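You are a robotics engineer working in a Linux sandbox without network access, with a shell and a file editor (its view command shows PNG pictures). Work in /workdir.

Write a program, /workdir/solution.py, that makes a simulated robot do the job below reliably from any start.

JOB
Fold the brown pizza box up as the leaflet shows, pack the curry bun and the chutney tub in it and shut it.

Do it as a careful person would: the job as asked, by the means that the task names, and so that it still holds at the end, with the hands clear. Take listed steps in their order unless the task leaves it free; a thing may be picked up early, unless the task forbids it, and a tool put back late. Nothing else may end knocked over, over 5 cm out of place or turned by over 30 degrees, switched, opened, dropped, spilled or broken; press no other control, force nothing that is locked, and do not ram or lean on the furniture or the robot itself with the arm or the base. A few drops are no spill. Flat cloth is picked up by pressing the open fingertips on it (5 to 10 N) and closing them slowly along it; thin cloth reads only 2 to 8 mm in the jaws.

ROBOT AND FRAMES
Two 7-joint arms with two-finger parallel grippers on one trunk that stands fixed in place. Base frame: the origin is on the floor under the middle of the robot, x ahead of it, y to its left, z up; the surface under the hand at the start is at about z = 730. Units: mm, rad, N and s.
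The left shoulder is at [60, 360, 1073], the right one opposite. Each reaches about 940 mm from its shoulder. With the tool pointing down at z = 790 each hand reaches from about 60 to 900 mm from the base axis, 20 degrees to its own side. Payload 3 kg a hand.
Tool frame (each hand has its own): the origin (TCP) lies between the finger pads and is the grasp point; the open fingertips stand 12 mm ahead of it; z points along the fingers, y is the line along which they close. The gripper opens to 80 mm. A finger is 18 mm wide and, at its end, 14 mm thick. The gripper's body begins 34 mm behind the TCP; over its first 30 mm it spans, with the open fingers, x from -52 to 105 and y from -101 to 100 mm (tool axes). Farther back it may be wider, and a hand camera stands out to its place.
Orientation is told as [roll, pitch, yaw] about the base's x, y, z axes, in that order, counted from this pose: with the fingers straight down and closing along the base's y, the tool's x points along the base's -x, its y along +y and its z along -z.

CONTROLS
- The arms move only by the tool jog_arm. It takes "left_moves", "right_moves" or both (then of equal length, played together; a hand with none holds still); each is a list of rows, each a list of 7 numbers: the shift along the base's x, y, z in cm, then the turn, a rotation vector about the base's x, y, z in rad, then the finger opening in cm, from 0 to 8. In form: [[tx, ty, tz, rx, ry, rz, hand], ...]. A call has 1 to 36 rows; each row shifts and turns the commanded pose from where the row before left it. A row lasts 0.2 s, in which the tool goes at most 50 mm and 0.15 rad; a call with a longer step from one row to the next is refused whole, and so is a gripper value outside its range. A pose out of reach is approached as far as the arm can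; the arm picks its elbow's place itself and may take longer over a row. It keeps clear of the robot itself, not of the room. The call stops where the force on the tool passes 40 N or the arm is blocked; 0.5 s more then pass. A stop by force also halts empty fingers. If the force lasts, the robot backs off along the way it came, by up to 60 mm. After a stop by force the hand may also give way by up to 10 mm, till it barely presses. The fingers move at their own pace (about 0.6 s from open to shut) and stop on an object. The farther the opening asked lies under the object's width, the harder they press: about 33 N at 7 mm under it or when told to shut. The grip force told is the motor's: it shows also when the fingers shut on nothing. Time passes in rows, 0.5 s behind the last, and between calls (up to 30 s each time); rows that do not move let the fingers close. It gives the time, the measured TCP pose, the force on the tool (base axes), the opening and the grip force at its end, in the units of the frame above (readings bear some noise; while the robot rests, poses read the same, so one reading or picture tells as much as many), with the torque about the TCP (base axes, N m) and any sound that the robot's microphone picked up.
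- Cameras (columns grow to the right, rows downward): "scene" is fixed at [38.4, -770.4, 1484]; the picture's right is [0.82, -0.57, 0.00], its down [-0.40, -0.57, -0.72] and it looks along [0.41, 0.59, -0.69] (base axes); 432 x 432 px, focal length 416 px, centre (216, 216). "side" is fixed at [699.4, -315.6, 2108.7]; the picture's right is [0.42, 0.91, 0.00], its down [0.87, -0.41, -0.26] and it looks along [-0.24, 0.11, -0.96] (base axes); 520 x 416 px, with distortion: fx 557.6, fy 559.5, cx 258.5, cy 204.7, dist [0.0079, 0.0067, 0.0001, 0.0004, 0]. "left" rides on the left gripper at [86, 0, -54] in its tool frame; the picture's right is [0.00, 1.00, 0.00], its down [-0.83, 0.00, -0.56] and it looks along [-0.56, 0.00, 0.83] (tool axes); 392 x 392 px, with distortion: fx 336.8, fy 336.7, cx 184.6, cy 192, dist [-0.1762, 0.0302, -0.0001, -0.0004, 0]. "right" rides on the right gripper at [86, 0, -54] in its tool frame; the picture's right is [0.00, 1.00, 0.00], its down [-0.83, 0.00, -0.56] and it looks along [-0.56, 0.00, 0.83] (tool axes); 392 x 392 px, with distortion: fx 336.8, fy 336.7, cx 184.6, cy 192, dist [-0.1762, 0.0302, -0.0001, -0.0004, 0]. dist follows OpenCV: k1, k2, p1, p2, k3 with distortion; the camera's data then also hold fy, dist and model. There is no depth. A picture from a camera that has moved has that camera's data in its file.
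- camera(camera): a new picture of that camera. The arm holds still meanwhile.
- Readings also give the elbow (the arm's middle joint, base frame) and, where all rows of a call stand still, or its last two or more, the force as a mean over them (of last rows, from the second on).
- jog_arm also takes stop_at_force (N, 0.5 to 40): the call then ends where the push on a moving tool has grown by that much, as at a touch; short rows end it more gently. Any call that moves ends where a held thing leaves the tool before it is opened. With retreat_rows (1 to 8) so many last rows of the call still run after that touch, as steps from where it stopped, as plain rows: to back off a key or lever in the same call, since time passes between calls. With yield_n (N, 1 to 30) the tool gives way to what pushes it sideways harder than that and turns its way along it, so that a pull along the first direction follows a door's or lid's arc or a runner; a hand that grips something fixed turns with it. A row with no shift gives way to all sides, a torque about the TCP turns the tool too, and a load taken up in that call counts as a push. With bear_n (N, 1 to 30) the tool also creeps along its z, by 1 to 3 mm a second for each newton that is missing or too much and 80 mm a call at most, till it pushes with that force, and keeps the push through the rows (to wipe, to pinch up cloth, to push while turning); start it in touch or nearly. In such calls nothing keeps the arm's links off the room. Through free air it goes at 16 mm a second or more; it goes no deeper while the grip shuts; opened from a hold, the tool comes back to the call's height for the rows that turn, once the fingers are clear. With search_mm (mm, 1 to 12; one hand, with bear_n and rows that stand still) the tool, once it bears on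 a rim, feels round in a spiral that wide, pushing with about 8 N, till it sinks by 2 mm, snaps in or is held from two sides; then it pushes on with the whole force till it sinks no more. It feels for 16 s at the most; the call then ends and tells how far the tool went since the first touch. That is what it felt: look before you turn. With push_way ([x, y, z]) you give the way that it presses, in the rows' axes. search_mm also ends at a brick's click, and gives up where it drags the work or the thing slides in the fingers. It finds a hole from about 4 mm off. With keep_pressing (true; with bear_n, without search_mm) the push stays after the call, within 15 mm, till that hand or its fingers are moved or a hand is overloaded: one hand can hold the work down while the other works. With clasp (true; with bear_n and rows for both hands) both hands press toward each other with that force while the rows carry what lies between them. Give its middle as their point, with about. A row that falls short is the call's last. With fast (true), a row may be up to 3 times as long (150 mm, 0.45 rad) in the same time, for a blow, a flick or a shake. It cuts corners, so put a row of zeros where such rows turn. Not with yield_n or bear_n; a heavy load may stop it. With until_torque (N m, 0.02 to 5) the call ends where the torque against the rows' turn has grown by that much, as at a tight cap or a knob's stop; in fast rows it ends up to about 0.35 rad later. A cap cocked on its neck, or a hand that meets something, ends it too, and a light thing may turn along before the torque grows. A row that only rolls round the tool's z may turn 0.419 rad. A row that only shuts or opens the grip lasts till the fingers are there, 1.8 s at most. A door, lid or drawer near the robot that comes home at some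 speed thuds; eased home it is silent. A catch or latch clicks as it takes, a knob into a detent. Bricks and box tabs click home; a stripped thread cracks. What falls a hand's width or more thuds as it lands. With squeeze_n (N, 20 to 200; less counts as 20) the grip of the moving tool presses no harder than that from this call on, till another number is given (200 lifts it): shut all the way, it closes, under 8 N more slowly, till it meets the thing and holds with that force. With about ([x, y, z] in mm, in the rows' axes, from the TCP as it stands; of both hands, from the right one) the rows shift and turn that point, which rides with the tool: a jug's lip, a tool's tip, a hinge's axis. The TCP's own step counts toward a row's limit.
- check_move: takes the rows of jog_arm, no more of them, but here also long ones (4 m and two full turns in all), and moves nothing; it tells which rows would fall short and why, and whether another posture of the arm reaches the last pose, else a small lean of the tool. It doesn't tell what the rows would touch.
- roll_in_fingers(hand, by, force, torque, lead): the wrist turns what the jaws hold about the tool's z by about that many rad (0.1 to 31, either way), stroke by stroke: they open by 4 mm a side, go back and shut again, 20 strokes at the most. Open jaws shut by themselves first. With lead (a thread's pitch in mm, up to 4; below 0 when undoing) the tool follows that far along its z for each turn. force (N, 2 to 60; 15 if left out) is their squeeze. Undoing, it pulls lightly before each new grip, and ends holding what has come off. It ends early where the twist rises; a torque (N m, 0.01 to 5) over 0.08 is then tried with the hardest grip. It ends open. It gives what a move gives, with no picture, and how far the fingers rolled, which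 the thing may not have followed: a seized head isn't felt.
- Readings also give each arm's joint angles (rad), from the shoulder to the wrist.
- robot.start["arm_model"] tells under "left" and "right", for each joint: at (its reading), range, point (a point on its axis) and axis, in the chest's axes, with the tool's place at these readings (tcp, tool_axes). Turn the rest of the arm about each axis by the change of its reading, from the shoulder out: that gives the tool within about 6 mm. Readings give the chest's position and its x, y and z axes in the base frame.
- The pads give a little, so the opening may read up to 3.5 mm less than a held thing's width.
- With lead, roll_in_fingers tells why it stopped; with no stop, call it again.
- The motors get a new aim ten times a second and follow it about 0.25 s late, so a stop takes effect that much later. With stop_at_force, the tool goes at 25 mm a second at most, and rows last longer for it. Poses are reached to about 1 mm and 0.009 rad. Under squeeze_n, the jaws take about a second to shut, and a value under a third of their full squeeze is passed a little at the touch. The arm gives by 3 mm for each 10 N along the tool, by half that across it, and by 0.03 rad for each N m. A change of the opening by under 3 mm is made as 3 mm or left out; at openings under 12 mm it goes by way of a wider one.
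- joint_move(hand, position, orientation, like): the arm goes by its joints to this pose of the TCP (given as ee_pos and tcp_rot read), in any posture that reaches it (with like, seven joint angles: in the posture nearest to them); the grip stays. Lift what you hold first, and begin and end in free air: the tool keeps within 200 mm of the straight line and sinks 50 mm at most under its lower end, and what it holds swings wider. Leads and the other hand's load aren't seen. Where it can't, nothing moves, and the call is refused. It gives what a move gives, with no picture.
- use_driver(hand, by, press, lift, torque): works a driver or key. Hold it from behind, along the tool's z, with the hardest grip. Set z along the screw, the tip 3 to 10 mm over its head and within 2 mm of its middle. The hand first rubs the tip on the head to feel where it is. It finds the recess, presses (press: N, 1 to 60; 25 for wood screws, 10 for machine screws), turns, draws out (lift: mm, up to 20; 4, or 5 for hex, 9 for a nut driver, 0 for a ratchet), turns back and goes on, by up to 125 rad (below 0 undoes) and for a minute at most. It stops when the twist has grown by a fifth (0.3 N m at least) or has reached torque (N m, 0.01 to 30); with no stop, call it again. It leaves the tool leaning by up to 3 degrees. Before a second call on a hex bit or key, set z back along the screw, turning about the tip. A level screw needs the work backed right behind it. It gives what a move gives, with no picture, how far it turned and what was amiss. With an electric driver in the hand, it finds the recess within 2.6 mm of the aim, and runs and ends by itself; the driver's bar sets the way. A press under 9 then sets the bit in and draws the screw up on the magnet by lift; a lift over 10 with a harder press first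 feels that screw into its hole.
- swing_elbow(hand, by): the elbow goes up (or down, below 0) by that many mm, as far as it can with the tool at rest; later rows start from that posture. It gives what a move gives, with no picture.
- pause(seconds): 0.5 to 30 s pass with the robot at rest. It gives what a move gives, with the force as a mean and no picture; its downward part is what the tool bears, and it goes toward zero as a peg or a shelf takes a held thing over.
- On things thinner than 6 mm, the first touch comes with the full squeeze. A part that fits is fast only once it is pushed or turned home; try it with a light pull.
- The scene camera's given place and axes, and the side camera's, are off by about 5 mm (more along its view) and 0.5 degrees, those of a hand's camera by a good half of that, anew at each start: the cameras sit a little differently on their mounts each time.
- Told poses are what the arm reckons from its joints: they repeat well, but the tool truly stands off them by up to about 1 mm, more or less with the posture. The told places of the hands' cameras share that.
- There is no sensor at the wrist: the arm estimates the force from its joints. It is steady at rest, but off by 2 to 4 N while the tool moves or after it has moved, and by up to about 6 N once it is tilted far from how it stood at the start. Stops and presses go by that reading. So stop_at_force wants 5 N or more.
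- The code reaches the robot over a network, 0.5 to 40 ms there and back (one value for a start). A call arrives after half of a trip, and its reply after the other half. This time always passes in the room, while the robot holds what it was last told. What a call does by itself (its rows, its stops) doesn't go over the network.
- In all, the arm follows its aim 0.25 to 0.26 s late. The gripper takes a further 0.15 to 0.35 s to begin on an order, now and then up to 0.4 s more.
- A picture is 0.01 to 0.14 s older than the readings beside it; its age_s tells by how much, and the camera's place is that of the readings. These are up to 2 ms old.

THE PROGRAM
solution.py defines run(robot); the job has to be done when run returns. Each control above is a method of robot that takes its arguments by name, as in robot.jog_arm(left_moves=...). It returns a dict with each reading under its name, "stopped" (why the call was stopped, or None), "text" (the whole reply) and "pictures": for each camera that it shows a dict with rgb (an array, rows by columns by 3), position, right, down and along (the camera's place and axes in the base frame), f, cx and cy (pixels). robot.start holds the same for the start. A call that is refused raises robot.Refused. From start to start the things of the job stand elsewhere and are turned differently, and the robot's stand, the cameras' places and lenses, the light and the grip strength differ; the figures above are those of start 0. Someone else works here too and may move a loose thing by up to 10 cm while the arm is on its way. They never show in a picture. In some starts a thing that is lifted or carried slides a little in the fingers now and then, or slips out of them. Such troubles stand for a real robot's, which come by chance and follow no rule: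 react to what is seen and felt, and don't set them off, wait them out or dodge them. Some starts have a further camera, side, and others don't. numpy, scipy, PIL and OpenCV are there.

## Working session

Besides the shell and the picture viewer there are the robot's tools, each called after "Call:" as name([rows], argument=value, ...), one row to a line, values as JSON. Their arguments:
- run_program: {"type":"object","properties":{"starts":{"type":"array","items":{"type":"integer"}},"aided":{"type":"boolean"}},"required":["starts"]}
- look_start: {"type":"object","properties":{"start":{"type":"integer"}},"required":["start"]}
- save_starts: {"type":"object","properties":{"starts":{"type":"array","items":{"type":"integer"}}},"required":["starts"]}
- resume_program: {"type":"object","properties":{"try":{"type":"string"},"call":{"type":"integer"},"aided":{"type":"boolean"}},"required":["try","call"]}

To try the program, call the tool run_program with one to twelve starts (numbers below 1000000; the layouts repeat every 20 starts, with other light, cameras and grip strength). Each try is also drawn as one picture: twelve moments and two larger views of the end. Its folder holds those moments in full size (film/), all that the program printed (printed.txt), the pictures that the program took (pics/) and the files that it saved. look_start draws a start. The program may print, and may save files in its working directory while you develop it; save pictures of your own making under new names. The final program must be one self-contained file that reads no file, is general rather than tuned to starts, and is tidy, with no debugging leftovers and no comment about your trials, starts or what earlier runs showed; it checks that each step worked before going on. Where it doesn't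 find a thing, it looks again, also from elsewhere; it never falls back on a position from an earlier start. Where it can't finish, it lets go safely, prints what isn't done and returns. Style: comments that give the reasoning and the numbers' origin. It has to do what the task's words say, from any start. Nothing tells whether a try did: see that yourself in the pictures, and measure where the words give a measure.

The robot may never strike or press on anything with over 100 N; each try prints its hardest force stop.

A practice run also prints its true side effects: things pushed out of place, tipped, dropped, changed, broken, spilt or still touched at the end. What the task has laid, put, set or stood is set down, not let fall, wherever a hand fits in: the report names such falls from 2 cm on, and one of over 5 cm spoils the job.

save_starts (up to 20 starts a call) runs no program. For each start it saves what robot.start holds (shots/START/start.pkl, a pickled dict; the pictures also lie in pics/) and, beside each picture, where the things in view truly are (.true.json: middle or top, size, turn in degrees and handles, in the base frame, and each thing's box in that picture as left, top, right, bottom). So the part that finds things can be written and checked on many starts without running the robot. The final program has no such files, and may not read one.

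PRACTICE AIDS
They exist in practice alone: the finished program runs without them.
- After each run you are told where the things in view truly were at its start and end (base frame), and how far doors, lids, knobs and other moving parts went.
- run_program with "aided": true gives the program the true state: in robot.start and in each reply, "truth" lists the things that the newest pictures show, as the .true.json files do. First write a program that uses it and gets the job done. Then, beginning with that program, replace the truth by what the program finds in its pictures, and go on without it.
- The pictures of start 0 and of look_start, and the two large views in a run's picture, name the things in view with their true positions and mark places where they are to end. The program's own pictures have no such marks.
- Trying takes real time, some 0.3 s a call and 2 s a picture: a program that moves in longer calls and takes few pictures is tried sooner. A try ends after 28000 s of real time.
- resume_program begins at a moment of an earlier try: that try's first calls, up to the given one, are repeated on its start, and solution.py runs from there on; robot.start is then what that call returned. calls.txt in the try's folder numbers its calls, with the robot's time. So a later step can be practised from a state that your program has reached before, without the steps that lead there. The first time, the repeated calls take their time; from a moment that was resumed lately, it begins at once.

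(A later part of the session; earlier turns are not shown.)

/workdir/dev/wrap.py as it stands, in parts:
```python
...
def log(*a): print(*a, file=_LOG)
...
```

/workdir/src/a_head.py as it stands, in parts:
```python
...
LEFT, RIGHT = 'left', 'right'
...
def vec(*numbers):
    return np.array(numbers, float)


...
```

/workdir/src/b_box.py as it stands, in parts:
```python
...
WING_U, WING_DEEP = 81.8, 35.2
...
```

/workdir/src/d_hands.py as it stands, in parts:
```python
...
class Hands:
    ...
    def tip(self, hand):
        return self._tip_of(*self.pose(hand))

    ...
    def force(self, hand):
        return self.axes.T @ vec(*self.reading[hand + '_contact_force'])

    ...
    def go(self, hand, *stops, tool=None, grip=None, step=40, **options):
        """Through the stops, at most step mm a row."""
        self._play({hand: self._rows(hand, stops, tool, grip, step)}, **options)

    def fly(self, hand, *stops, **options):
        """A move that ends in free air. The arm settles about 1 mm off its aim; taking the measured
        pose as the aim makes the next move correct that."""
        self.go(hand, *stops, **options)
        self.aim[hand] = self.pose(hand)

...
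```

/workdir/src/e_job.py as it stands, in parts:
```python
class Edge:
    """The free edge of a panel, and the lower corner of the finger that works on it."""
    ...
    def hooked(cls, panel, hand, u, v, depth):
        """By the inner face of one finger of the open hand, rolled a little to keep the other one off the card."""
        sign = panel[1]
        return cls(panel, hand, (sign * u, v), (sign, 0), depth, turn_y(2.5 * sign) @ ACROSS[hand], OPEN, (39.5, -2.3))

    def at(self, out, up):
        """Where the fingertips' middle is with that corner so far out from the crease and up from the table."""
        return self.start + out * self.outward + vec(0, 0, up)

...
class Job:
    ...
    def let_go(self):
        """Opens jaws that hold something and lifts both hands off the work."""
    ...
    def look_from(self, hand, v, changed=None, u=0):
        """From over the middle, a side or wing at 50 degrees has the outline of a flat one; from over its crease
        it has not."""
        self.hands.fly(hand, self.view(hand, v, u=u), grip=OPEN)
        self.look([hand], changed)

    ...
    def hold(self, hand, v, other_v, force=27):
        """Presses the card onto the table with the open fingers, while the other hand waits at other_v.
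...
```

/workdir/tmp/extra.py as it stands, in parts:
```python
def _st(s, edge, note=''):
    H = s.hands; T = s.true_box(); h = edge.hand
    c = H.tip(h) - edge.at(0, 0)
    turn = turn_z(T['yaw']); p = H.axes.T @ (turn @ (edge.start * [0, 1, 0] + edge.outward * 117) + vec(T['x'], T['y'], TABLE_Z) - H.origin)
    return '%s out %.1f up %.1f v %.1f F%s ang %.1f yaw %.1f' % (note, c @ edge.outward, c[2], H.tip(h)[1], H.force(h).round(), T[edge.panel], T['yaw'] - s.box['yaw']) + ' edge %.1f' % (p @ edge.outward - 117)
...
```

```bash
cd /workdir; cat src/c_sight.py src/c_things.py
```

```text
# ---------------------------------------------------------------------------------------- seeing

class Camera:
    """What is learnt about a hand camera: its colour cast and how far it sits off its told place."""

    MOUNT_ERROR = vec(3, 3, 3, 0.005, 0.005, 0.005)     # mm and rad: a good half of 5 mm and 0.5 degrees

    def __init__(self):
        self.gains = None
        self.offset = np.zeros(6)

    def balance(self, rgb):
        """The table is grey and fills most of the first picture: make it so."""
        rgb = np.asarray(rgb, np.float32)
        if self.gains is None:
            top = rgb.max(axis=2)
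            pale = rgb[(top > 60) & (top < 240) & (rgb.min(axis=2) > 0.72 * top)]
            self.gains = np.median(pale[:, 1:2] / pale, axis=0)
        return rgb * self.gains


def hand_blocks(opening, own):
    """Blocks in the tool frame (low and high corner) that enclose a hand, with a few mm to spare."""
    blocks = [((-13, opening / 2 - 4, -15), (13, opening / 2 + 19, 16)),
              ((-15, opening / 2 - 4, -45), (15, opening / 2 + 32, -15))]
    blocks += [((x0, -y1, z0), (x1, -y0, z1)) for (x0, y0, z0), (x1, y1, z1) in blocks]
    return blocks if own else blocks + [((-55, -105, -110), (110, 105, -30)), ((-110, -110, -400), (110, 110, -110))]


def card_coloured(rgb):
    """Card has about 35 % less blue than green (less so where the picture is nearly burnt out) and 20 % less
    green than red. The table and the leaflet are paler, the board and the floor redder."""
    red, green, blue = np.moveaxis(rgb, -1, 0)
    return (green - blue > np.minimum(0.17 * green + 3, 25)) & (green > 0.66 * red) & (green < 1.05 * red)


class Picture:
    """A hand camera's picture, with the places of both hands at that moment."""

    def __init__(self, camera, data, hands):
        self.camera = camera
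        self.rgb = camera.balance(data['rgb'])
        self.yellow = self.rgb[..., 1] - self.rgb[..., 2]
        self.told_eye = vec(*data['position'])
        self.told_axes = np.column_stack([data['right'], data['down'], data['along']])
        self.focal, self.centre = vec(data['f'], data['fy']), vec(data['cx'], data['cy']) - 0.5
        self.lens = vec(*data['dist'])
        self.hands = hands      # (TCP, tool axes, blocks) of each

    def view(self):
        offset = self.camera.offset
        return self.told_eye + self.told_axes @ offset[:3], self.told_axes @ cv2.Rodrigues(offset[3:])[0]

    def project(self, points):
        """Columns and rows of points; far off the picture for those that are out of view."""
        eye, axes = self.view()
        x, y, z = np.moveaxis((points - eye) @ axes, -1, 0)
        ahead = np.hypot(x, y) < 1.1 * z
        x, y = x / np.where(ahead, z, np.inf), y / np.where(ahead, z, np.inf)
        k1, k2, p1, p2, k3 = self.lens
        r2 = x * x + y * y
        scale = 1 + r2 * (k1 + r2 * (k2 + r2 * k3))
        bent = np.stack([x * scale + 2 * p1 * x * y + p2 * (r2 + 2 * x * x),
                         y * scale + 2 * p2 * x * y + p1 * (r2 + 2 * y * y)], axis=-1)
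        return np.where(ahead[..., None], self.centre + self.focal * bent, -1e3)

    def rays(self, pixels):
        matrix = np.array([[self.focal[0], 0, self.centre[0]], [0, self.focal[1], self.centre[1]], [0, 0, 1]])
        flat = cv2.undistortPoints(np.asarray(pixels, float).reshape(-1, 1, 2), matrix, self.lens)[:, 0]
        return unit(np.column_stack([flat, np.ones(len(flat))]) @ self.view()[1].T)

    def hidden(self, rays):
        """Which of the rays meet a hand."""
        hit = np.zeros(rays.shape[:-1], bool)
        for tcp, tool, blocks in self.hands:
            eye, own_rays = tool.T @ (self.view()[0] - tcp), rays @ tool + 1e-12
            for low, high in blocks:
                a, b = (low - eye) / own_rays, (high - eye) / own_rays
                hit |= np.maximum(np.minimum(a, b).max(axis=-1), 0) < np.maximum(a, b).min(axis=-1)
        return hit

    def within(self, pixels, margin=1):
        return ((pixels > margin) & (pixels < np.array(self.yellow.shape[::-1]) - 1 - margin)).all(axis=-1)

    def grid(self, step=4):
        """Rays through a grid of pixels that no hand hides, and whether each shows card."""
        rows, columns = np.mgrid[step // 2:self.rgb.shape[0]:step, step // 2:self.rgb.shape[1]:step].reshape(2, -1)
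        rays = self.rays(np.column_stack([columns, rows]))
        clear = ~self.hidden(rays)
        return rays[clear], card_coloured(self.rgb[rows, columns])[clear]


def sample(image, pixels):
    return cv2.remap(image, pixels.astype(np.float32), None, cv2.INTER_LINEAR, borderMode=cv2.BORDER_REPLICATE)


class Outline:
    """The points of a box's rim that stand out against the background in one picture, each matched
    with the place nearby where the card's colour really ends."""

    def __init__(self, box, picture, reach):
        self.picture = picture
        eye = picture.view()[0]
        owners, own_points, along, outward = [], [], [], []
        for index, (name, turn, shift, own_eye, height) in enumerate(box.faces(eye)):
            panel = PANELS[name]
            owners.append(np.full(len(panel.rim), index))
            own_points.append(np.column_stack([panel.rim, np.full(len(panel.rim), height)]))
            outward.append(panel.outward @ turn[:, :2].T)
            along.append(np.cross(outward[-1], turn[:, 2]))
        self.owners, self.own_points, along, outward = map(np.concatenate, (owners, own_points, along, outward))

        points = self.points(box)
        pixels, rays = picture.project(points), unit(points - eye)
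        aside = unit(np.cross(rays, along))
        aside *= np.sign((aside * outward).sum(axis=1, keepdims=True))
        pixel, gap = 1 / picture.focal[0], 5 / np.linalg.norm(points - eye, axis=1, keepdims=True)
        keep = picture.within(pixels, 4) & box.covers(eye, rays - 3 * pixel * aside)
        for angle in (pixel, gap / 2, gap, 5 * pixel):      # slits under 5 mm show no background
            keep &= ~box.covers(eye, rays + angle * aside)
        keep &= ~picture.hidden(rays)
        self.owners, self.own_points, pixels = self.owners[keep], self.own_points[keep], pixels[keep]
        self.normals = unit((picture.project(points + along)[keep] - pixels) @ [[0, -1], [1, 0]])
        self.normals *= np.sign((self.normals * (picture.project(points + aside)[keep] - pixels)).sum(axis=1, keepdims=True))
        self.targets, self.found = self._match(pixels, reach) if keep.any() else (pixels, np.zeros(0, bool))

    def _match(self, pixels, reach):
        """The steepest fall of yellow along each normal, within reach pixels."""
        steps = np.arange(-reach - 3, reach + 3.1, 0.5)
        profile = sample(self.picture.yellow, pixels[:, None] + steps[:, None] * self.normals[:, None])
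        fall = cv2.filter2D(profile, -1, np.array([[1, 2, 2, 1.5, 0, -1.5, -2, -2, -1]]) / 6.5)
        best = 6 + np.argmax(fall[:, 6:-6] * (1 - 0.3 * (steps[6:-6] / reach) ** 2), axis=1)
        before, peak, after = (fall[np.arange(len(best)), best + i] for i in (-1, 0, 1))
        fine = np.clip(0.25 * (after - before) / np.maximum(2 * peak - before - after, 1e-3), -0.5, 0.5)
        targets = pixels + (steps[best] + fine)[:, None] * self.normals
        inside = sample(self.picture.rgb, (targets - 2.5 * self.normals)[:, None])[:, 0]
        return targets, card_coloured(inside) & (peak > 0.3 * (inside[:, 1] - inside[:, 2])) & (peak > 6)

    def points(self, box):
        turns, shifts = map(np.array, zip(*box.frames().values()))
        return np.einsum('nij,nj->ni', turns[self.owners], self.own_points) + shifts[self.owners]

    def misses(self, box):
        """How many pixels the matched points lie off the rim of this box."""
        return ((self.picture.project(self.points(box)) - self.targets) * self.normals).sum(axis=1)[self.found]


def fit_box(box, pictures, loose, cameras=(), reaches=(16, 8, 4, 3)):
    """Fits the values named in loose (name: how far it may be off) and the given cameras' offsets to the
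    pictures. Returns the box and the share of its rim that then lies on an edge."""
    names = list(loose)
    guess = np.concatenate([[box[name] for name in names], np.zeros(6 * len(cameras))])
    spread = np.concatenate([[loose[name] for name in names], *[Camera.MOUNT_ERROR] * len(cameras)])
    values = np.concatenate([guess[:len(names)], *[camera.offset for camera in cameras]])

    def take(values):
        for camera, offset in zip(cameras, values[len(names):].reshape(-1, 6)):
            camera.offset = offset.copy()
        return box.but(zip(names, values))

    for reach in reaches:
        outlines = [Outline(take(values), picture, reach) for picture in pictures]

        def errors(values):
            # Neighbouring points err alike, so each counts less than its own 0.3 pixel would suggest.
            trial = take(values)
            misses = np.concatenate([outline.misses(trial) for outline in outlines])
            return np.concatenate([misses / (1 + (4 * misses / reach) ** 2) ** 0.4, (values - guess) / spread])

        values = least_squares(errors, values, x_scale=spread, max_nfev=12).x
    box = take(values)
    on_edge = sum((np.abs(outline.misses(box)) < 2).sum() for outline in outlines)
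    return box, on_edge / max(sum(len(outline.found) for outline in outlines), 100)


def agreement(box, grids):
    """Pixels of card that this box would cover, less those of background that it would."""
    return sum((2 * card[box.covers(eye, rays)] - 1).sum() for eye, rays, card in grids)


def sweep(box, pictures, choices):
    """Each choice lists changes to the box. Makes, choice by choice, the one that agrees best with the
    pictures; of equally good ones the smallest."""
    grids = [(picture.view()[0], *picture.grid()) for picture in pictures]
    for changes in choices:
        box = box.but(max(changes, key=lambda change: agreement(box.but(change), grids)
                          - 0.1 * sum(abs(value - box[name]) for name, value in change.items())))
    return box


class TopView:
    """Several pictures laid out on the table's plane: rows run along x, columns along y."""

    CELL = 2.0
    CORNER = vec(100, -800)
    SHAPE = (400, 700)

    def __init__(self, pictures, height=0.0):
        self.places = self.CORNER + self.CELL * np.moveaxis(np.indices(self.SHAPE), 0, -1)
        points = np.dstack([self.places, np.full(self.SHAPE, TABLE_Z + height)])
        self.rgb, self.contrast = np.zeros((*self.SHAPE, 3), np.float32), np.zeros(self.SHAPE, np.float32)
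        nearest = np.full(self.SHAPE, np.inf)
        for picture in pictures:
            rays, pixels = points - picture.view()[0], picture.project(points)
            distance = np.linalg.norm(rays, axis=-1)
            better = picture.within(pixels, 3) & (distance < nearest)
            better[better] = ~picture.hidden(rays[better])
            nearest[better] = distance[better]
            self.rgb[better] = sample(picture.rgb, pixels)[better]
            # Change of brightness across 3 pixels, as a share of it: the same in light and shade.
            grey = np.log(cv2.GaussianBlur(picture.rgb[..., 1], (0, 0), 1.0) + 25)
            self.contrast[better] = sample(cv2.morphologyEx(grey, cv2.MORPH_GRADIENT, np.ones((3, 3))), pixels)[better]
        self.seen = np.isfinite(nearest)

    def footprint(self, box):
        """Cells under the box."""
        mask = np.zeros(self.SHAPE, np.uint8)
        for name, (turn, shift) in box.frames().items():
            corners = PANELS[name].corners @ turn[:2, :2].T + shift[:2]
            cv2.fillConvexPoly(mask, np.rint((corners - self.CORNER) / self.CELL).astype(np.int32)[:, ::-1], 1)
        return mask

    def find_box(self, box):
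        """The place where the box, folded as given, covers most card and has least round it."""
        card = np.where(card_coloured(self.rgb), 1, -1).astype(np.float32) * self.seen
        half = 190      # cells: the blank reaches 350 mm from the middle of its base
        card = cv2.copyMakeBorder(card, half, half, half, half, cv2.BORDER_CONSTANT, value=0)
        x, y = self.CORNER + self.CELL * half

        def best_at(yaw):
            inner = self.footprint(box.but({'x': x, 'y': y, 'yaw': yaw}))[:2 * half + 1, :2 * half + 1]
            pattern = 2.0 * inner - cv2.dilate(inner, np.ones((21, 21)))
            _, score, _, (column, row) = cv2.minMaxLoc(cv2.matchTemplate(card, pattern.astype(np.float32), cv2.TM_CCORR))
            return score, *self.places[row, column], yaw

        rough = max(map(best_at, range(-180, 180, 6)))[3]
        return box.but(zip(Box.PLACE, max(map(best_at, range(rough - 4, rough + 5)))[1:]))

    def table_edge(self):
        """The x at which the grey table begins."""
        grey = self.seen & (self.rgb.min(axis=2) > 0.75 * self.rgb.max(axis=2)) & (self.rgb[..., 1] > 60)
        table = (grey | card_coloured(self.rgb)).sum(axis=1) > 0.6 * self.seen.sum(axis=1)
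        deep = np.convolve(table, np.ones(30), 'valid') == 30
        return self.places[np.argmax(deep), 0, 0]

    def clutter(self, box):
        """Places of the sharp edges on the table that are not the box's own; shadows are softer."""
        sharp = (self.contrast > 0.16) & ~cv2.dilate(self.footprint(box), np.ones((9, 9))).astype(bool)
        sharp &= self.places[..., 0] > self.table_edge() + 12
        _, labels, stats, _ = cv2.connectedComponentsWithStats(sharp.astype(np.uint8))
        return self.places[sharp & (stats[labels, cv2.CC_STAT_AREA] > 15)]


# ------------------------------------------------------------------------------- the bun and the tub

def bun_coloured(rgb):
    """The crust has hardly any blue; board and card have over half as much as green, the floor little green."""
    red, green, blue = np.moveaxis(rgb, -1, 0)
    return (blue < 0.47 * green) & (green > 0.52 * red) & (green < 0.92 * red) & (green > 30)


def lid_coloured(rgb):
    red, green, blue = np.moveaxis(rgb, -1, 0)
    return (green > 1.15 * red + 5) & (green > 1.12 * blue + 5)


class Thing:
    """A thing to pack. Its coloured part is close to an ellipsoid with the given half axes (the first one
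    the longest), whose middle stands that high over the thing's foot. grip is the opening that holds it."""

    def __init__(self, name, coloured, half_axes, middle, grip):
        self.name, self.coloured, self.half_axes, self.middle, self.grip = name, coloured, vec(*half_axes), middle, grip

    def find(self, picture):
        """Foot (x, y, height over the table) and yaw of the patch that has the thing's shape, or None."""
        mask = self.coloured(cv2.GaussianBlur(picture.rgb, (0, 0), 1.0)).astype(np.uint8)
        mask = cv2.morphologyEx(mask, cv2.MORPH_OPEN, np.ones((3, 3)))
        fits = []
        for contour in cv2.findContours(mask, cv2.RETR_EXTERNAL, cv2.CHAIN_APPROX_NONE)[0]:
            if cv2.contourArea(contour) > 250:
                # Glare bites notches out of the patch: only points on its hull are on the true outline.
                hull, pixels = cv2.convexHull(contour), contour[:, 0].astype(float)
                pixels = pixels[[cv2.pointPolygonTest(hull, tuple(pixel), True) < 1.5 for pixel in pixels]]
                rays = picture.rays(pixels)
                own = picture.within(pixels, 2) & ~picture.hidden(rays)
                if own.sum() > 0.6 * cv2.arcLength(hull, True) / 1.1:
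                    fits.append(self._fit(picture.view()[0], rays[own]))
        fits = [(miss, place) for miss, place in fits if miss < 0.03 and -25 < place[2] < 40]
        return min(fits, key=lambda fit: fit[0])[1] if fits else None

    def _fit(self, eye, rays):
        """Squeezed so that the ellipsoid is a ball of radius 1, each ray of the outline grazes it."""
        def misses(place):
            squeeze = turn_z(place[3]) / self.half_axes
            to_middle = (place[:3] + (0, 0, TABLE_Z + self.middle) - eye) @ squeeze
            return np.linalg.norm(np.cross(unit(rays @ squeeze), to_middle), axis=1) - 1

        spots = eye[:2] + rays[:, :2] * (TABLE_Z + self.middle - eye[2]) / np.minimum(rays[:, 2:], -0.1)
        longest = np.linalg.eigh(np.cov(spots.T))[1][:, 1]
        guess = vec(*spots.mean(axis=0), 0, math.degrees(math.atan2(longest[1], longest[0])))
        fit = least_squares(misses, guess, loss='cauchy', f_scale=0.03, max_nfev=30)
        return np.median(np.abs(fit.fun)), fit.x


BOARD = 12.0        # thickness of the serving board
# Squeezed to 47.3 mm the bun pushes back with under 2 N, far from the 7 N that dent it. The tub is 43 mm
# across under its lid.
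BUN = Thing('curry bun', bun_coloured, (50.5, 26, 15), 15, grip=47.3)
TUB = Thing('chutney tub', lid_coloured, (23.5, 23.5, 4), 27, grip=41)
```

```bash
cd /workdir; cat dev/wrap.py dev/devjob.py dev/ed.py; echo ------; cat tmp/lockbase.py; echo -----; cat tmp/bitebase.py; echo ----; cat tmp/extra.py; ls runs | tail -20
```

```text
# ---- development harness (never part of the final program)
import pickle as _pickle, base64 as _b64, traceback as _tb, time as _time
np.set_printoptions(precision=1, suppress=True, linewidth=200)
_LOG = open('log.txt', 'w', buffering=1)
def log(*a): print(*a, file=_LOG)
_SHORT = {'left side':'Ls','right side':'Rs','left front ear':'Lfe','right front ear':'Rfe','left back ear':'Lbe','right back ear':'Rbe','front wall':'fw','wall top':'wt','inner wall':'iw','back wall':'bw','lid':'lid','left lid wing':'Lw','right lid wing':'Rw','lid flap':'fl'}
class Spy:
    """Passes calls on, and logs each with the truth if there is any."""
    def __init__(s, robot, n=0):
        s._r = robot; s.start = robot.start; s.Refused = robot.Refused; s.n = n; s.seen = {}; s.hands = None; s.shots = []; s.truth = {}; s.t0 = _time.time()
    def __getattr__(s, name):
        def call(**kw):
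            import sys
            s.n += 1
            f = sys._getframe(1); who = []
            while f:
                n = f.f_code.co_name
                if not n.startswith(('_', '<')) and n not in ('go', 'fly', 'shift', 'jaws', 'go_both', 'run', 'call'): who.append(n)
                f = f.f_back
            try: r = getattr(s._r, name)(**kw)
            except Exception as e:
                log(f'[{s.n}] {name} REFUSED {e}'); raise
            s.note(name, kw, r, who[0] if who else '')
            return r
        return call
    def note(s, name, kw, r, who):
        out = f'[{s.n}] {who}'
        H = s.hands
        if name == 'camera':
            s.shots.append({'n': s.n, 'cam': kw['camera'], 'pic': r['pictures'][kw['camera']], 'truth': r.get('truth'), 'reading': {k: v for k, v in H.reading.items() if k not in ('pictures', 'truth', 'text', 'arm_model')}})
            out += ' cam ' + kw['camera']
        elif H is not None and 'left_ee_pos' in r:
            old = H.reading; H.reading = r
            for h in (LEFT, RIGHT):
                if h + '_moves' in kw or kw.get('hand') == h or np.linalg.norm(H.force(h)) > 9:
                    out += ' %s(%.1f %.1f %.1f) F(%.0f %.0f %.0f)' % (h[0].upper(), *H.tip(h), *H.force(h))
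                    if r[h + '_grip_force'] > 0.8 and r[h + '_opening'] > 1: out += ' g%.1f/%.1fN' % (r[h + '_opening'], r[h + '_grip_force'])
            H.reading = old
        if r.get('truth'): s.truth.update({t['name']: t for t in r['truth']})
        for k, v in _SHORT.items():
            t = s.truth.get('brown pizza box ' + k)
            if t and abs(t['now'] - s.seen.get(v, 0)) > 2.2: s.seen[v] = t['now']; out += f" {v}={t['now']:.0f}"
        for k, v in (('brown pizza box', 'box'), ('curry bun', 'bun'), ('chutney tub', 'tub'), ('serving board', 'board'), ('pizza box leaflet', 'leaf')):
            t = s.truth.get(k)
            if t:
                now = np.array(t['centre'] + [(t['yaw'] + (360 if v == 'box' else 180)) % 360 - 180, t['tilt']])
                if v not in s.seen or np.abs(now - s.seen[v]).max() > 1.5: s.seen[v] = now; out += ' %s<%.0f %.0f %.0f %.0f/%.0f>' % (v, *now)
        if r.get('stopped'): out += ' STOP ' + r['stopped'][:110]
        for k in r:
            if 'out of reach' in k: out += ' SHORT ' + r[k][:110]
        for l in r.get('text', '').split('\n'):
            if l and not l.startswith(('left', 'right', 'chest', 'time', 'stop')) and name != 'camera': out += ' | ' + l[:80]
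        log(out)
    def dump(s):
        for d in s.shots: d['pic'] = dict(d['pic']); d['pic']['rgb'] = cv2.imencode('.png', np.asarray(d['pic']['rgb']))[1].tobytes()
        _pickle.dump(s.shots, open('shots.pkl', 'wb'))
        log('real time %.0f s' % (_time.time() - s.t0))


_TN = {'left side':('side',1),'right side':('side',-1),'left front ear':('ear',1,1),'right front ear':('ear',-1,1),'left back ear':('ear',1,-1),'right back ear':('ear',-1,-1),'front wall':'front wall','wall top':'wall top','inner wall':'inner wall','back wall':'back wall','lid':'lid','left lid wing':('wing',1),'right lid wing':('wing',-1),'lid flap':'flap'}
_SN = {v: _SHORT[k] for k, v in _TN.items()}
_fit_box = fit_box
def fit_box(*a, **k):
    r = _fit_box(*a, **k); DevJob.share = r[1]; return r
class DevJob(Job):
    def true_box(s):
        T = s.robot.truth; b = T.get('brown pizza box')
        if b: return Box({'x': b['centre'][0], 'y': b['centre'][1], 'yaw': (b['yaw'] + 360) % 360 - 180., **{v: float(T['brown pizza box ' + k]['now']) for k, v in _TN.items() if 'brown pizza box ' + k in T}})
    def fit(s, box, pictures, changed=None):
        changed = changed or {}; t0 = _time.process_time(); err = None
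        s.robot.fits.append({'n': s.robot.n, 'count': len(pictures), 'box': dict(box.values), 'changed': changed, 'cams': {h: (c.gains, c.offset.copy()) for h, c in s.cameras.items()}})
        try: Job.fit(s, box, pictures, changed)
        except Failed as e: err = e
        s.report(changed, t0)
        if TRUST and s.true_box():
            T = s.true_box(); s.believe(T.but({k: 0.0 for k in PANELS if abs(T[k]) < 2.5 and not box[k]}))
        elif err: raise err
    def report(s, changed=(), t0=None):
        T = s.true_box(); out = '    fit %.2f' % DevJob.share + (' %.1fs' % (_time.process_time() - t0) if t0 else '')
        if T:
            d = s.box.place - T.place; out += ' err(%.1f %.1f %.1f)' % (*(turn_z(-T['yaw'])[:2, :2] @ d[:2]), d[2])
            out += ''.join(' %s %.0f/%.0f' % (_SN[k], s.box[k], T[k]) for k in _SN if k in changed or abs(s.box[k] - T[k]) > 6)
        else: out += ' at(%.1f %.1f %.1f)' % tuple(s.box.place) + ''.join(' %s %.0f' % (_SN[k], s.box[k]) for k in changed)
        log(out)
    def survey(s):
        Job.survey(s); s.report(); log('    spots', s.free_spot(215), s.free_spot(115), 'edge', s.table_edge, {t.name: p for t, p in s.last_seen.items()}, [c.offset * [1, 1, 1, 57, 57, 57] for c in s.cameras.values()])
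    def attempt(s, name, step):
        if s.skip:
            s.skip = name != STATE['name']; return True
        if s.stop: return False
        log('==', name, 't=%.0f' % s.hands.reading['time'], 'elbows', [np.array(s.hands.reading[h + '_elbow']).round() for h in (LEFT, RIGHT)])
        def logged():
            try: step()
            except Exception as e: log('!!', name, repr(e)[:300]); raise
        ok = Job.attempt(s, name, logged)
        st = {'name': name, 'n': s.robot.n, 'box': s.box.values, 'held': s.held, 'seen': {t.name: p for t, p in s.last_seen.items()}, 'cams': {h: c.__dict__ for h, c in s.cameras.items()},
              'hands': {k: v for k, v in s.hands.__dict__.items() if k not in ('robot', 'reading')}, 'reading': {k: v for k, v in s.hands.reading.items() if k not in ('pictures', 'truth', 'arm_model')}, 'spy': s.robot.seen,
              'extra': {k: v for k, v in s.__dict__.items() if k not in ('robot', 'hands', 'cameras', 'box', 'spot', 'held', 'last_seen', 'skip', 'stop')}}
        _pickle.dump(st, open('state_%s.pkl' % name.replace(' ', '_'), 'wb'))
        s.stop = bool(UNTIL and UNTIL in name)
        return ok
def run(robot):
    global STATE
    if robot.start['time'] < 1: STATE = None
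    spy = Spy(robot); job = DevJob(spy); spy.hands = job.hands; job.skip = bool(STATE); job.stop = False; spy.fits = []
    if TRIES: job.TRIES = TRIES
    if STATE:
        spy.n = STATE['n']; spy.seen = STATE['spy']; job.box = Box(STATE['box']); job.held = STATE['held']; job.last_seen = {t: STATE['seen'][t.name] for t in (BUN, TUB)}
        job.hands.__dict__.update(STATE['hands']); job.hands.reading = STATE['reading']; job.__dict__.update(STATE['extra'])
        for h, c in STATE['cams'].items(): job.cameras[h].__dict__.update(c)
    try: job.work()
    except Exception: log(_tb.format_exc()); raise
    finally:
        spy.dump(); _pickle.dump(spy.fits, open('fits.pkl', 'wb'))
def edit(f, *pairs):
    f = '/workdir/' + f; s = open(f).read()
    for a, b in pairs:
        assert s.count(a) == 1, (s.count(a), a)
        s = s.replace(a, b)
    open(f, 'w').write(s)
def between(f, a, b, new):
    """replaces from the start of a up to the start of b"""
    f = '/workdir/' + f; s = open(f).read(); assert s.count(a) == 1, (s.count(a), a)
    i = s.index(a); j = s.index(b, i + 1); open(f, 'w').write(s[:i] + new + s[j:])
------
def _tab(s, note=''):
    T = s.robot.truth; H = s.hands; a = [T['brown pizza box ' + k]['now'] for k in ('front wall', 'wall top', 'inner wall')]
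    c = np.radians(np.cumsum(a)); L = np.array((43.1, 6.9, 44.3))
    log('  TAB', note, a, 'v %.2f w %.2f' % (91.6 + L @ np.cos(c), 1.5 + L @ np.sin(c)), 'tip', H.tip(LEFT), 'F', H.force(LEFT), 'g', H.opening(LEFT), H.grip_force(LEFT), 'CLICK' * ('click' in H.reading['text']))
def _pre(self):
    hands, leaning = self.hands, turn_x(15) @ ACROSS[RIGHT]
    self.release()
    self.pinch_side(RIGHT, FAR, -65, leaning)
    hands.shift(RIGHT, 0, 0, -7, step=2)
    hands.fly(LEFT, (0, 215, 110), (0, 215, 45), tool=DOWN, grip=30)
    roof = ((169, 50), (149, 62), (129, 72), (114, 76), (103, 71), (95, 64), (90, 57), (87, 52))
    hands.go(LEFT, *[(0, v, w) for v, w in roof], step=6)
    hands.shift(RIGHT, 0, 0, 7, step=3)
    self.unpinch(RIGHT)
    self.pinch_side(RIGHT, NEAR, -65, leaning)
    hands.go(LEFT, (0, 83, 45), (0, 81, 38), (0, 80, 30), (0, 80, 10), step=3)
    self.unpinch(RIGHT)
-----
def _st(s, edge, note=''):
    H = s.hands; T = s.true_box(); h = edge.hand
    c = H.tip(h) - edge.at(0, 0)
    turn = turn_z(T['yaw']); p = H.axes.T @ (turn @ (edge.start * [0, 1, 0] + edge.outward * 117) + vec(T['x'], T['y'], TABLE_Z) - H.origin)
    return '%s out %.1f up %.1f v %.1f F%s ang %.1f yaw %.1f' % (note, c @ edge.outward, c[2], H.tip(h)[1], H.force(h).round(), T[edge.panel], T['yaw'] - s.box['yaw']) + ' edge %.1f' % (p @ edge.outward - 117)
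def _sync(s):
    s.believe(s.true_box())
----
def _st(s, edge, note=''):
    H = s.hands; T = s.true_box(); h = edge.hand
    c = H.tip(h) - edge.at(0, 0)
    turn = turn_z(T['yaw']); p = H.axes.T @ (turn @ (edge.start * [0, 1, 0] + edge.outward * 117) + vec(T['x'], T['y'], TABLE_Z) - H.origin)
    return '%s out %.1f up %.1f v %.1f F%s ang %.1f yaw %.1f' % (note, c @ edge.outward, c[2], H.tip(h)[1], H.force(h).round(), T[edge.panel], T['yaw'] - s.box['yaw']) + ' edge %.1f' % (p @ edge.outward - 117)
def _sync(s):
    s.believe(s.true_box())
def _wing(s, sign):
    H = s.hands; s.hold(RIGHT, -298, -120)
    edge = Edge.hooked(('wing', sign), LEFT, WING_U, -187, WING_DEEP); d = edge.depth; hand = LEFT
    for rep in range(2):
        _sync(s)
        H.fly(hand, edge.at(d + 7, 30), edge.at(d + 7, 8), tool=edge.tool, grip=edge.grip, step=30)
        H.go(hand, edge.at(d + 6, 2.5), *[edge.at(d + 6, up) for up in np.arange(1.6, -2.1, -0.9)], step=3); log('S', _st(s, edge, 'down'))
        level = vec(0, 0, np.clip(H.tip(hand)[2] - edge.at(0, 0)[2], -1, 1))
        for o, up in ([(6, 0.8), (0, 0.8), (-3.5, 0.8), (-3.5, -2.5), (-8, -2.5), (-12, -2.5), (-12, -1), (-12, 0.5), (-12, 2), (-12, 3.5), (-12, 5), (-12, 7), (-13, 10), (-14, 14)] if rep == 0 else
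                      [(6, 0.8), (2, 0), (0, -0.5), (-2, -0.5), (-4, -0.5), (-6, -0.5), (-6, 0.5), (-6, 1.5), (-6, 2.5), (-6, 3.5), (-6, 5), (-7, 8), (-8, 12)]):
            H.go(hand, edge.at(d + o, up) + level, step=2.5); log('S', _st(s, edge, f'aim {o} {up}:'))
        H.go(hand, edge.at(d + 6, 30), step=20)
Job.fold_wing = _wing
053_start13
053_start19
054_start10
054_start19
054_start6
055_start4
056_start15
056_start5
057_start0
057_start4
058_start4
059_start4
060_start4
061_start4
062_start1
062_start10
062_start13
062_start6
063_start13
064_start13
```

View /workdir/start0/pics/000_scene.png

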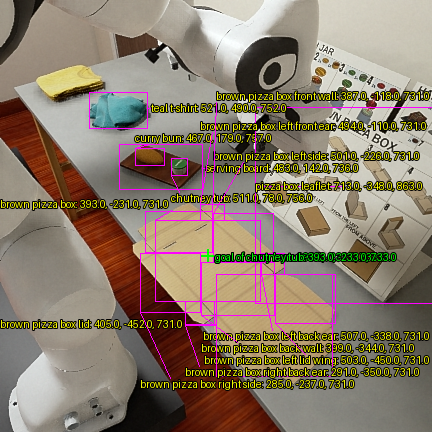

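```bash
cd /workdir; ./lg 064 '^S|STOP|!!|==' 200; echo; ./lg 062_start13 '.' 170 | sed -n 1,75p
```

```text
== fold the near wing t=350 elbows [array([ 339.,  277., 1221.]), array([ 163., -612., 1254.])]
S down out 41.5 up 0.1 v -187.1 F[-1.  2.  4.] ang 0.1 yaw 0.0 edge 0.0
S aim 6 0.8: out 41.6 up 0.5 v -186.9 F[-1.  1. -1.] ang 0.1 yaw 0.0 edge 0.0
S aim 0 0.8: out 36.9 up 1.4 v -187.3 F[-4.  0. -2.] ang 0.1 yaw 0.0 edge 0.0
S aim -3.5 0.8: out 35.5 up 0.8 v -187.2 F[-8.  3. -2.] ang 0.1 yaw -1.0 edge 2.2
S aim -3.5 -2.5: out 35.8 up 0.2 v -187.6 F[-8.  3.  3.] ang 0.1 yaw -1.0 edge 2.2
S aim -8 -2.5: out 35.3 up -0.1 v -187.8 F[-14.   5.   5.] ang 0.1 yaw -1.0 edge 1.2
S aim -12 -2.5: out 33.2 up 0.0 v -188.1 F[-19.   6.   6.] ang 0.2 yaw -1.0 edge -1.8
S aim -12 -1: out 32.9 up 0.1 v -188.0 F[-17.   5.   3.] ang 0.2 yaw -1.0 edge -1.8
S aim -12 0.5: out 32.0 up 0.1 v -187.5 F[-16.   4.   1.] ang 0.3 yaw -1.0 edge -3.7
S aim -12 2: out 30.3 up 0.5 v -187.0 F[-14.   4.  -2.] ang 0.7 yaw -2.0 edge -3.5
S aim -12 3.5: out 30.3 up 1.4 v -186.9 F[-13.   3.  -3.] ang 2.2 yaw -2.0 edge -3.5
S aim -12 5: out 29.9 up 2.1 v -186.7 F[-12.   3.  -3.] ang 3.4 yaw -2.0 edge -4.5
S aim -12 7: out 29.7 up 3.9 v -186.5 F[-11.   4.  -4.] ang 5.9 yaw -2.0 edge -4.5
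S aim -13 10: out 28.8 up 6.8 v -186.6 F[-12.   3.  -5.] ang 9.8 yaw -2.0 edge -5.5
[207] logged L(-69.2 -186.1 12.7) F(0 2 -1) Rw=0 STOP stopped in row 2 (right hand): the force on the tool passed its limit at 40 N (the readings are from after the
!! fold the near wing Failed('stopped in row 2 (right hand): the force on the tool passed its limit at 40 N (the readings are from after the stop); the commanded pose is now the measured one')

== find the blank t=0 elbows [array([  63.,  359., 1400.]), array([ 168., -309., 1377.])]
[1] fly_both L(430.1 299.6 320.5) F(-0 2 -2) R(429.4 -90.4 319.6) F(2 -2 0) box<510 -41 731 -37/0> bun<637 252 757 -70/0> tub<533 215 756 -70/0> board<599 238 736 -70/0>
[4] fly_both L(430.1 60.5 319.7) F(-0 1 -1) R(430.5 -368.1 320.7) F(-0 -2 0)
[7] take_posture R(470.1 -479.5 200.1) F(-2 -0 2)
[8] take_posture L(470.2 59.6 199.7) F(-0 1 -0)
[9] fly_both L(-0.1 110.0 170.1) F(-1 1 -2) R(-0.3 -130.4 170.2) F(0 -1 0)
[12] fly_both L(-0.4 152.1 100.0) F(0 -0 -1) R(0.3 -240.0 99.8) F(-1 0 -0)
    fit 0.88 err(-1.7 1.3 -0.2)
    spots [ 450. -135.] [ 450. -135.] edge 330.0 {'curry bun': array([ 617.5,  259.8,   38.3, -162.5]), 'chutney tub': array([529. , 219.4,  14.9, 312.9])} [array([-1.8, 
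== fold the near side up t=17 elbows [array([ 324.,  397., 1262.]), array([ 176., -652., 1161.])]
[15] fly_both L(-0.7 130.0 170.2) F(-0 0 -1) R(-1.2 -54.8 89.8) F(-0 -1 0)
    fit 0.97 0.1s err(-1.6 1.7 -0.2)
[18] hold R(0.8 -55.0 11.8) F(0 -2 2)
[19] hold R(0.5 -55.1 2.6) F(0 -6 19)
[20] hold R(0.5 -55.1 2.6) F(1 -8 26)
[21] pry L(-97.6 57.0 10.6) F(-2 1 0) R(0.4 -54.8 2.6) F(-0 -7 27)
[22] pry L(-95.5 58.5 2.5) F(-2 1 5) R(0.5 -54.7 2.6) F(1 -7 26)
[23] pry L(-83.3 60.2 2.1) F(-21 4 9) R(2.6 -54.4 2.7) F(6 -4 25) box<513 -42 731 -38/0>
[24] pry L(-67.0 58.6 29.8) F(-1 0 -1) R(3.4 -53.8 2.8) F(7 -2 25)
[25] pry L(-94.9 58.8 82.5) F(-2 0 -4) R(3.1 -53.7 2.8) F(6 -2 25)
[26] look_from L(1.3 129.5 170.3) F(-1 0 -2) R(3.0 -53.6 2.8) F(6 -2 25)
    fit 0.98 0.1s err(-1.5 1.6 0.3) Rs -0/0
[28] pry L(-97.1 58.6 9.6) F(-0 -0 -1) R(-0.2 -54.4 2.8) F(5 -2 25)
[29] pry L(-95.7 57.7 2.4) F(-1 0 5) R(-0.1 -54.4 2.6) F(6 -1 24)
[30] pry L(-82.4 59.6 2.2) F(-20 4 9) R(1.5 -54.8 2.7) F(9 -2 23) box<516 -46 731 -40/0>
[31] pry L(-67.4 59.6 30.9) F(-0 0 -2) Rs=13 STOP stopped in row 7 (right hand): the force on the tool passed its limit at 40 N (the readings are from after the
!! fold the near side up Failed('stopped in row 7 (right hand): the force on the tool passed its limit at 40 N (the readings are from after the stop); the commanded pose 
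[32] let_go L(-67.5 59.4 30.9) F(-0 0 -2)
[33] let_go L(-68.0 59.0 111.0) F(-1 1 -3)
[34] let_go R(1.6 -54.9 3.0) F(-2 0 2)
[35] let_go R(1.6 -54.8 109.4) F(-0 -0 -2)
[36] go_home R(480.9 -84.3 230.0) F(-0 2 -1)
[37] take_posture R(470.2 -480.2 199.8) F(-0 1 0)
[38] go_home L(498.2 47.7 228.3) F(-0 1 -3)
[39] take_posture L(469.5 59.8 199.8) F(-1 1 -3)
[40] fly_both L(0.9 150.4 240.4) F(-1 0 -1) R(-1.2 -230.1 240.0) F(0 -0 -1)
    fit 0.93 0.2s err(-1.6 0.5 0.2)
[43] fly_both L(-0.2 130.1 170.3) F(0 1 -2) R(1.0 -55.7 89.7) F(-1 -0 1)
    fit 0.93 0.2s err(-1.1 1.0 0.3)
[46] hold R(0.3 -53.7 12.0) F(-2 1 -1)
[47] hold R(0.6 -55.2 2.5) F(1 -4 19)
[48] hold R(0.5 -55.2 2.4) F(2 -6 27)
[49] bend L(-97.4 58.4 8.9) F(-0 -1 0) R(0.5 -54.9 2.4) F(2 -6 26)
[50] bend L(-28.4 58.0 33.7) F(-7 0 2) R(1.3 -54.0 2.5) F(3 -3 26) Rs=118 box<517 -47 731 -42/0>
[51] wait R(1.4 -53.8 2.5) F(3 -3 25)
[52] bend L(-86.5 58.0 87.1) F(-2 0 -2) R(1.3 -53.7 2.5) F(3 -2 25) Rs=70
[53] look_from L(-79.2 129.8 171.8) F(-0 1 -2) R(1.3 -53.7 2.5) F(3 -2 25)
    fit 0.97 0.2s err(-1.1 0.8 0.7) Rs 66/70
== move the blank to free room t=102 elbows [array([ 259.,  423., 1324.]), array([ 349., -494., 1144.])]
[55] release R(0.6 -55.9 69.8) F(1 -1 -1)
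[56] move_box R(470.5 -529.0 171.1) F(0 1 1)
[57] look_from L(-0.2 60.4 169.1) F(-2 2 -2) leaf<807 -156 863 -87/0>
    fit 0.95 0.1s err(-1.5 1.3 0.7)
[59] pinch_side L(-91.4 0.1 13.8) F(-1 -0 -1)
[60] pinch_side L(-86.5 0.3 9.3) F(-1 1 -1)
[61] pinch_side L(-86.5 0.4 9.3) F(-1 1 -2) g2.7/29.1N Rs=90
[62] move_box L(364.4 -134.6 9.5) F(-0 2 -2) g2.7/29.2N box<451 -136 732 0/0>
[63] unpinch L(-85.8 0.3 9.4) F(-0 1 -2) Rs=70
[64] unpinch L(-86.1 0.6 75.5) F(0 1 -2)
[65] fly_both L(-0.7 109.3 169.4) F(-0 -1 -1) R(0.1 -130.0 169.8) F(0 -1 2)
    fit 0.89 0.2s err(-0.3 1.6 0.1)
== fold the far side up t=121 elbows [array([ 259.,  346., 1331.]), array([ 163., -627., 1231.])]
[68] fly_both L(0.6 130.8 170.0) F(0 1 -2) R(0.1 -55.1 90.0) F(-1 2 -1)
    fit 0.91 0.2s err(-0.4 2.3 0.1)
[71] hold R(-0.2 -54.5 12.4) F(-2 0 1)
[72] hold R(-0.1 -55.3 2.9) F(-4 -5 24)
[73] hold R(-0.1 -55.3 2.8) F(-5 -6 27)
[74] pry L(96.5 57.2 11.1) F(-1 1 -0) R(-0.0 -55.2 2.8) F(-5 -6 27)
[75] pry L(96.9 58.4 2.7) F(-3 3 4) R(-0.0 -55.2 2.8) F(-4 -5 27)
[76] pry L(86.1 61.0 2.4) F(15 3 1) R(-1.7 -54.3 2.7) F(-8 -4 26) box<449 -135 731 1/0>
[77] pry L(67.6 58.6 29.4) F(-0 1 -2) R(-1.9 -53.9 2.6) F(-7 -2 25) Ls=6
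[78] pry L(96.3 59.2 81.9) F(0 0 -3) R(-1.6 -53.8 2.6) F(-6 -2 25)
[79] look_from L(0.8 130.6 169.4) F(-1 -1 -0) R(-1.4 -53.6 2.6) F(-6 -2 26)
    fit 0.87 0.2s err(-0.6 2.0 0.1) Ls 6/6
[81] bend L(97.6 58.0 10.3) F(-1 0 -1) R(-0.2 -55.4 2.7) F(-6 -1 26)
```

```bash
cd /workdir; cp tmp/bitebase.py tmp/extra.py; cat >> tmp/extra.py <<'EOF'
def _try(s, edge, push, down, step, top=8):
    H = s.hands; d = edge.depth; hand = edge.hand
    H.fly(hand, edge.at(d + 7, 8), tool=edge.tool, grip=edge.grip, step=30)
    H.go(hand, edge.at(d + 6, 2.5), *[edge.at(d + 6, up) for up in np.arange(1.6, -2.1, -0.9)], step=3)
    level = vec(0, 0, np.clip(H.tip(hand)[2] - edge.at(0, 0)[2], -1, 1))
    out = d - 2
    H.go(hand, *(np.array([edge.at(d + 6, 0.8), edge.at(out, 0.8), edge.at(out, down)]) + level), step=2.5)
    for _ in range(5):
        miss = push - H.force(hand) @ edge.outward
        if miss < 1.5: break
        out -= min(miss / 2, 4); H.go(hand, edge.at(out, down) + level, step=2)
    a = _st(s, edge, 'pre')
    H.go(hand, edge.at(out, top) + level, step=step)
    log('S', (push, down, step), 'aim %.1f' % (out - d), a, '|', _st(s, edge, 'up'))
    H.go(hand, edge.at(out + 2, top), edge.at(d, 3), edge.at(d + 7, 3), step=1.5)
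    s.look_from(hand, -120)
def _wing(s, sign):
    H = s.hands; s.hold(RIGHT, -298, -120)
    edge = Edge.hooked(('wing', sign), LEFT, WING_U, -187, WING_DEEP)
    for push, down, step in ((7, -2.5, 1), (7, -2.5, 4), (10, -2.5, 1), (10, -2.5, 4), (10, -0.5, 2), (10, -5, 2), (14, -2.5, 1), (14, -2.5, 4), (19, -2.5, 1), (19, -2.5, 4)):
        try: _try(s, edge, push, down, step)
        except Failed as e:
            log('S fail', e); s.let_go(); s.hold(RIGHT, -298, -120)
Job.fold_wing = _wing
EOF
./mk trust=0 tries=1 until=near_wing run=062_start13 after=set_the_back extra=tmp/extra.py
```

```text
resume 062_start13 call 184
```

Call:
resume_program(try="062_start13", call=184, aided=true)

```text
start 13: the program ran to its end; ended at 505 s after 98 calls; force stops 0; side effects: bun box lid is still touched; picture: runs/065_start13/film.png
truly, at the start (base frame, mm): brown pizza box middle [510.0, -41.0, 731.0], turned 143.0 degrees; curry bun middle [637.0, 252.0, 757.0], turned -70.0 degrees; brown pizza box inside top [509.0, -42.0, 733.0], turned 143.0 degrees; chutney tub middle [533.0, 215.0, 756.0], turned -70.0 degrees; brown pizza box left side middle [596.0, -106.0, 731.0], turned to 0.0 degrees (shut 90.0, open 0.0); brown pizza box left back ear middle [527.0, -196.0, 731.0], turned to 0.0 degrees (shut 90.0, open 0.0); pizza box leaflet middle [807.0, -156.0, 863.0], turned -87.0 degrees; brown pizza box left front ear middle [666.0, -15.0, 731.0], turned to -0.0 degrees (shut 90.0, open 0.0); brown pizza box back wall middle [441.0, -131.0, 731.0], turned to -0.0 degrees (shut 90.0, open 0.0); serving board middle [599.0, 238.0, 736.0], turned -70.0 degrees; brown pizza box front wall middle [579.0, 49.0, 731.0], turned to -0.0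 degrees (shut 90.0, open 0.0); brown pizza box wall top middle [594.0, 69.0, 731.0], turned to -0.0 degrees (shut 90.0, open 0.0); brown pizza box right side middle [424.0, 25.0, 731.0], turned to 0.0 degrees (shut 90.0, open 0.0); brown pizza box inner wall middle [609.0, 88.0, 731.0], turned to 0.0 degrees (shut 90.0, open 0.0); brown pizza box left lid wing middle [452.0, -279.0, 731.0], turned to 0.0 degrees (shut 90.0, open 0.0); brown pizza box right back ear middle [356.0, -65.0, 731.0], turned to 0.0 degrees (shut 90.0, open 0.0)
truly, at the end (base frame, mm): brown pizza box middle [468.0, -119.0, 732.0], turned 179.0 degrees; curry bun middle [637.0, 252.0, 757.0], turned -70.0 degrees; chutney tub middle [533.0, 215.0, 756.0], turned -70.0 degrees; brown pizza box lid flap middle [463.0, -444.0, 732.0], turned to 0.6 degrees (shut 90.0, open 0.0); brown pizza box lid middle [464.0, -340.0, 731.0], turned to -0.0 degrees (shut 90.0, open 0.0); brown pizza box right lid wing middle [366.0, -341.0, 732.0], turned to 1.1 degrees (shut 90.0, open 0.0); brown pizza box left lid wing middle [563.0, -345.0, 732.0], turned to 0.2 degrees (shut 90.0, open 0.0); brown pizza box right back ear middle [396.0, -203.0, 760.0], turned to 97.5 degrees (shut 90.0, open 0.0); brown pizza box left back ear middle [536.0, -205.0, 759.0], turned to 96.6 degrees (shut 90.0, open 0.0); brown pizza box back wall middle [466.0, -232.0, 732.0], turned to -0.0 degrees (shut 90.0, open 0.0); brown pizza box right side middle [375.0, -117.0, 752.0], turned to 71.3 degrees (shut 90.0, open 0.0); brown pizza box left side middle [561.0, -120.0, 752.0], turned to 73.4 degrees (shut 90.0, open 0.0); brown pizza box inner wall middle [470.0, -15.0, 780.0], turned to 55.2 degrees (shut 90.0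, open 0.0); brown pizza box right front ear middle [402.0, -22.0, 760.0], turned to 74.4 degrees (shut 90.0, open 0.0); brown pizza box left front ear middle [538.0, -23.0, 759.0], turned to 71.5 degrees (shut 90.0, open 0.0); brown pizza box front wall middle [470.0, -12.0, 747.0], turned to 44.8 degrees (shut 90.0, open 0.0)
truly, parts that move: brown pizza box left side turns from 90 (shut) to 0 (open) degrees: 0 at the start, 0 to 86.7 on the way, 73.4 at the end; brown pizza box left back ear turns from 90 (shut) to 0 (open) degrees: 0 at the start, 0 to 96.8 on the way, 96.6 at the end; brown pizza box left front ear turns from 90 (shut) to 0 (open) degrees: -0 at the start, -0 to 71.5 on the way, 71.5 at the end; brown pizza box back wall turns from 90 (shut) to 0 (open) degrees: -0 at the start, -0 to -0 on the way, -0 at the end; brown pizza box front wall turns from 90 (shut) to 0 (open) degrees: -0 at the start, -0 to 87.8 on the way, 44.8 at the end; brown pizza box wall top turns from 90 (shut) to 0 (open) degrees: -0 at the start, -0 to 63.3 on the way, 47 at the end; brown pizza box right side turns from 90 (shut) to 0 (open) degrees: 0 at the start, 0 to 86.7 on the way, 71.3 at the end; brown pizza box inner wall turns from 90 (shut) to 0 (open) degrees: 0 at the start, 0 to 89.3 on the way, 55.2 at the end
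Not done: fold the far wing; fold the flap; raise back wall and lid; pack the curry bun; pack the chutney tub; shut the box
```

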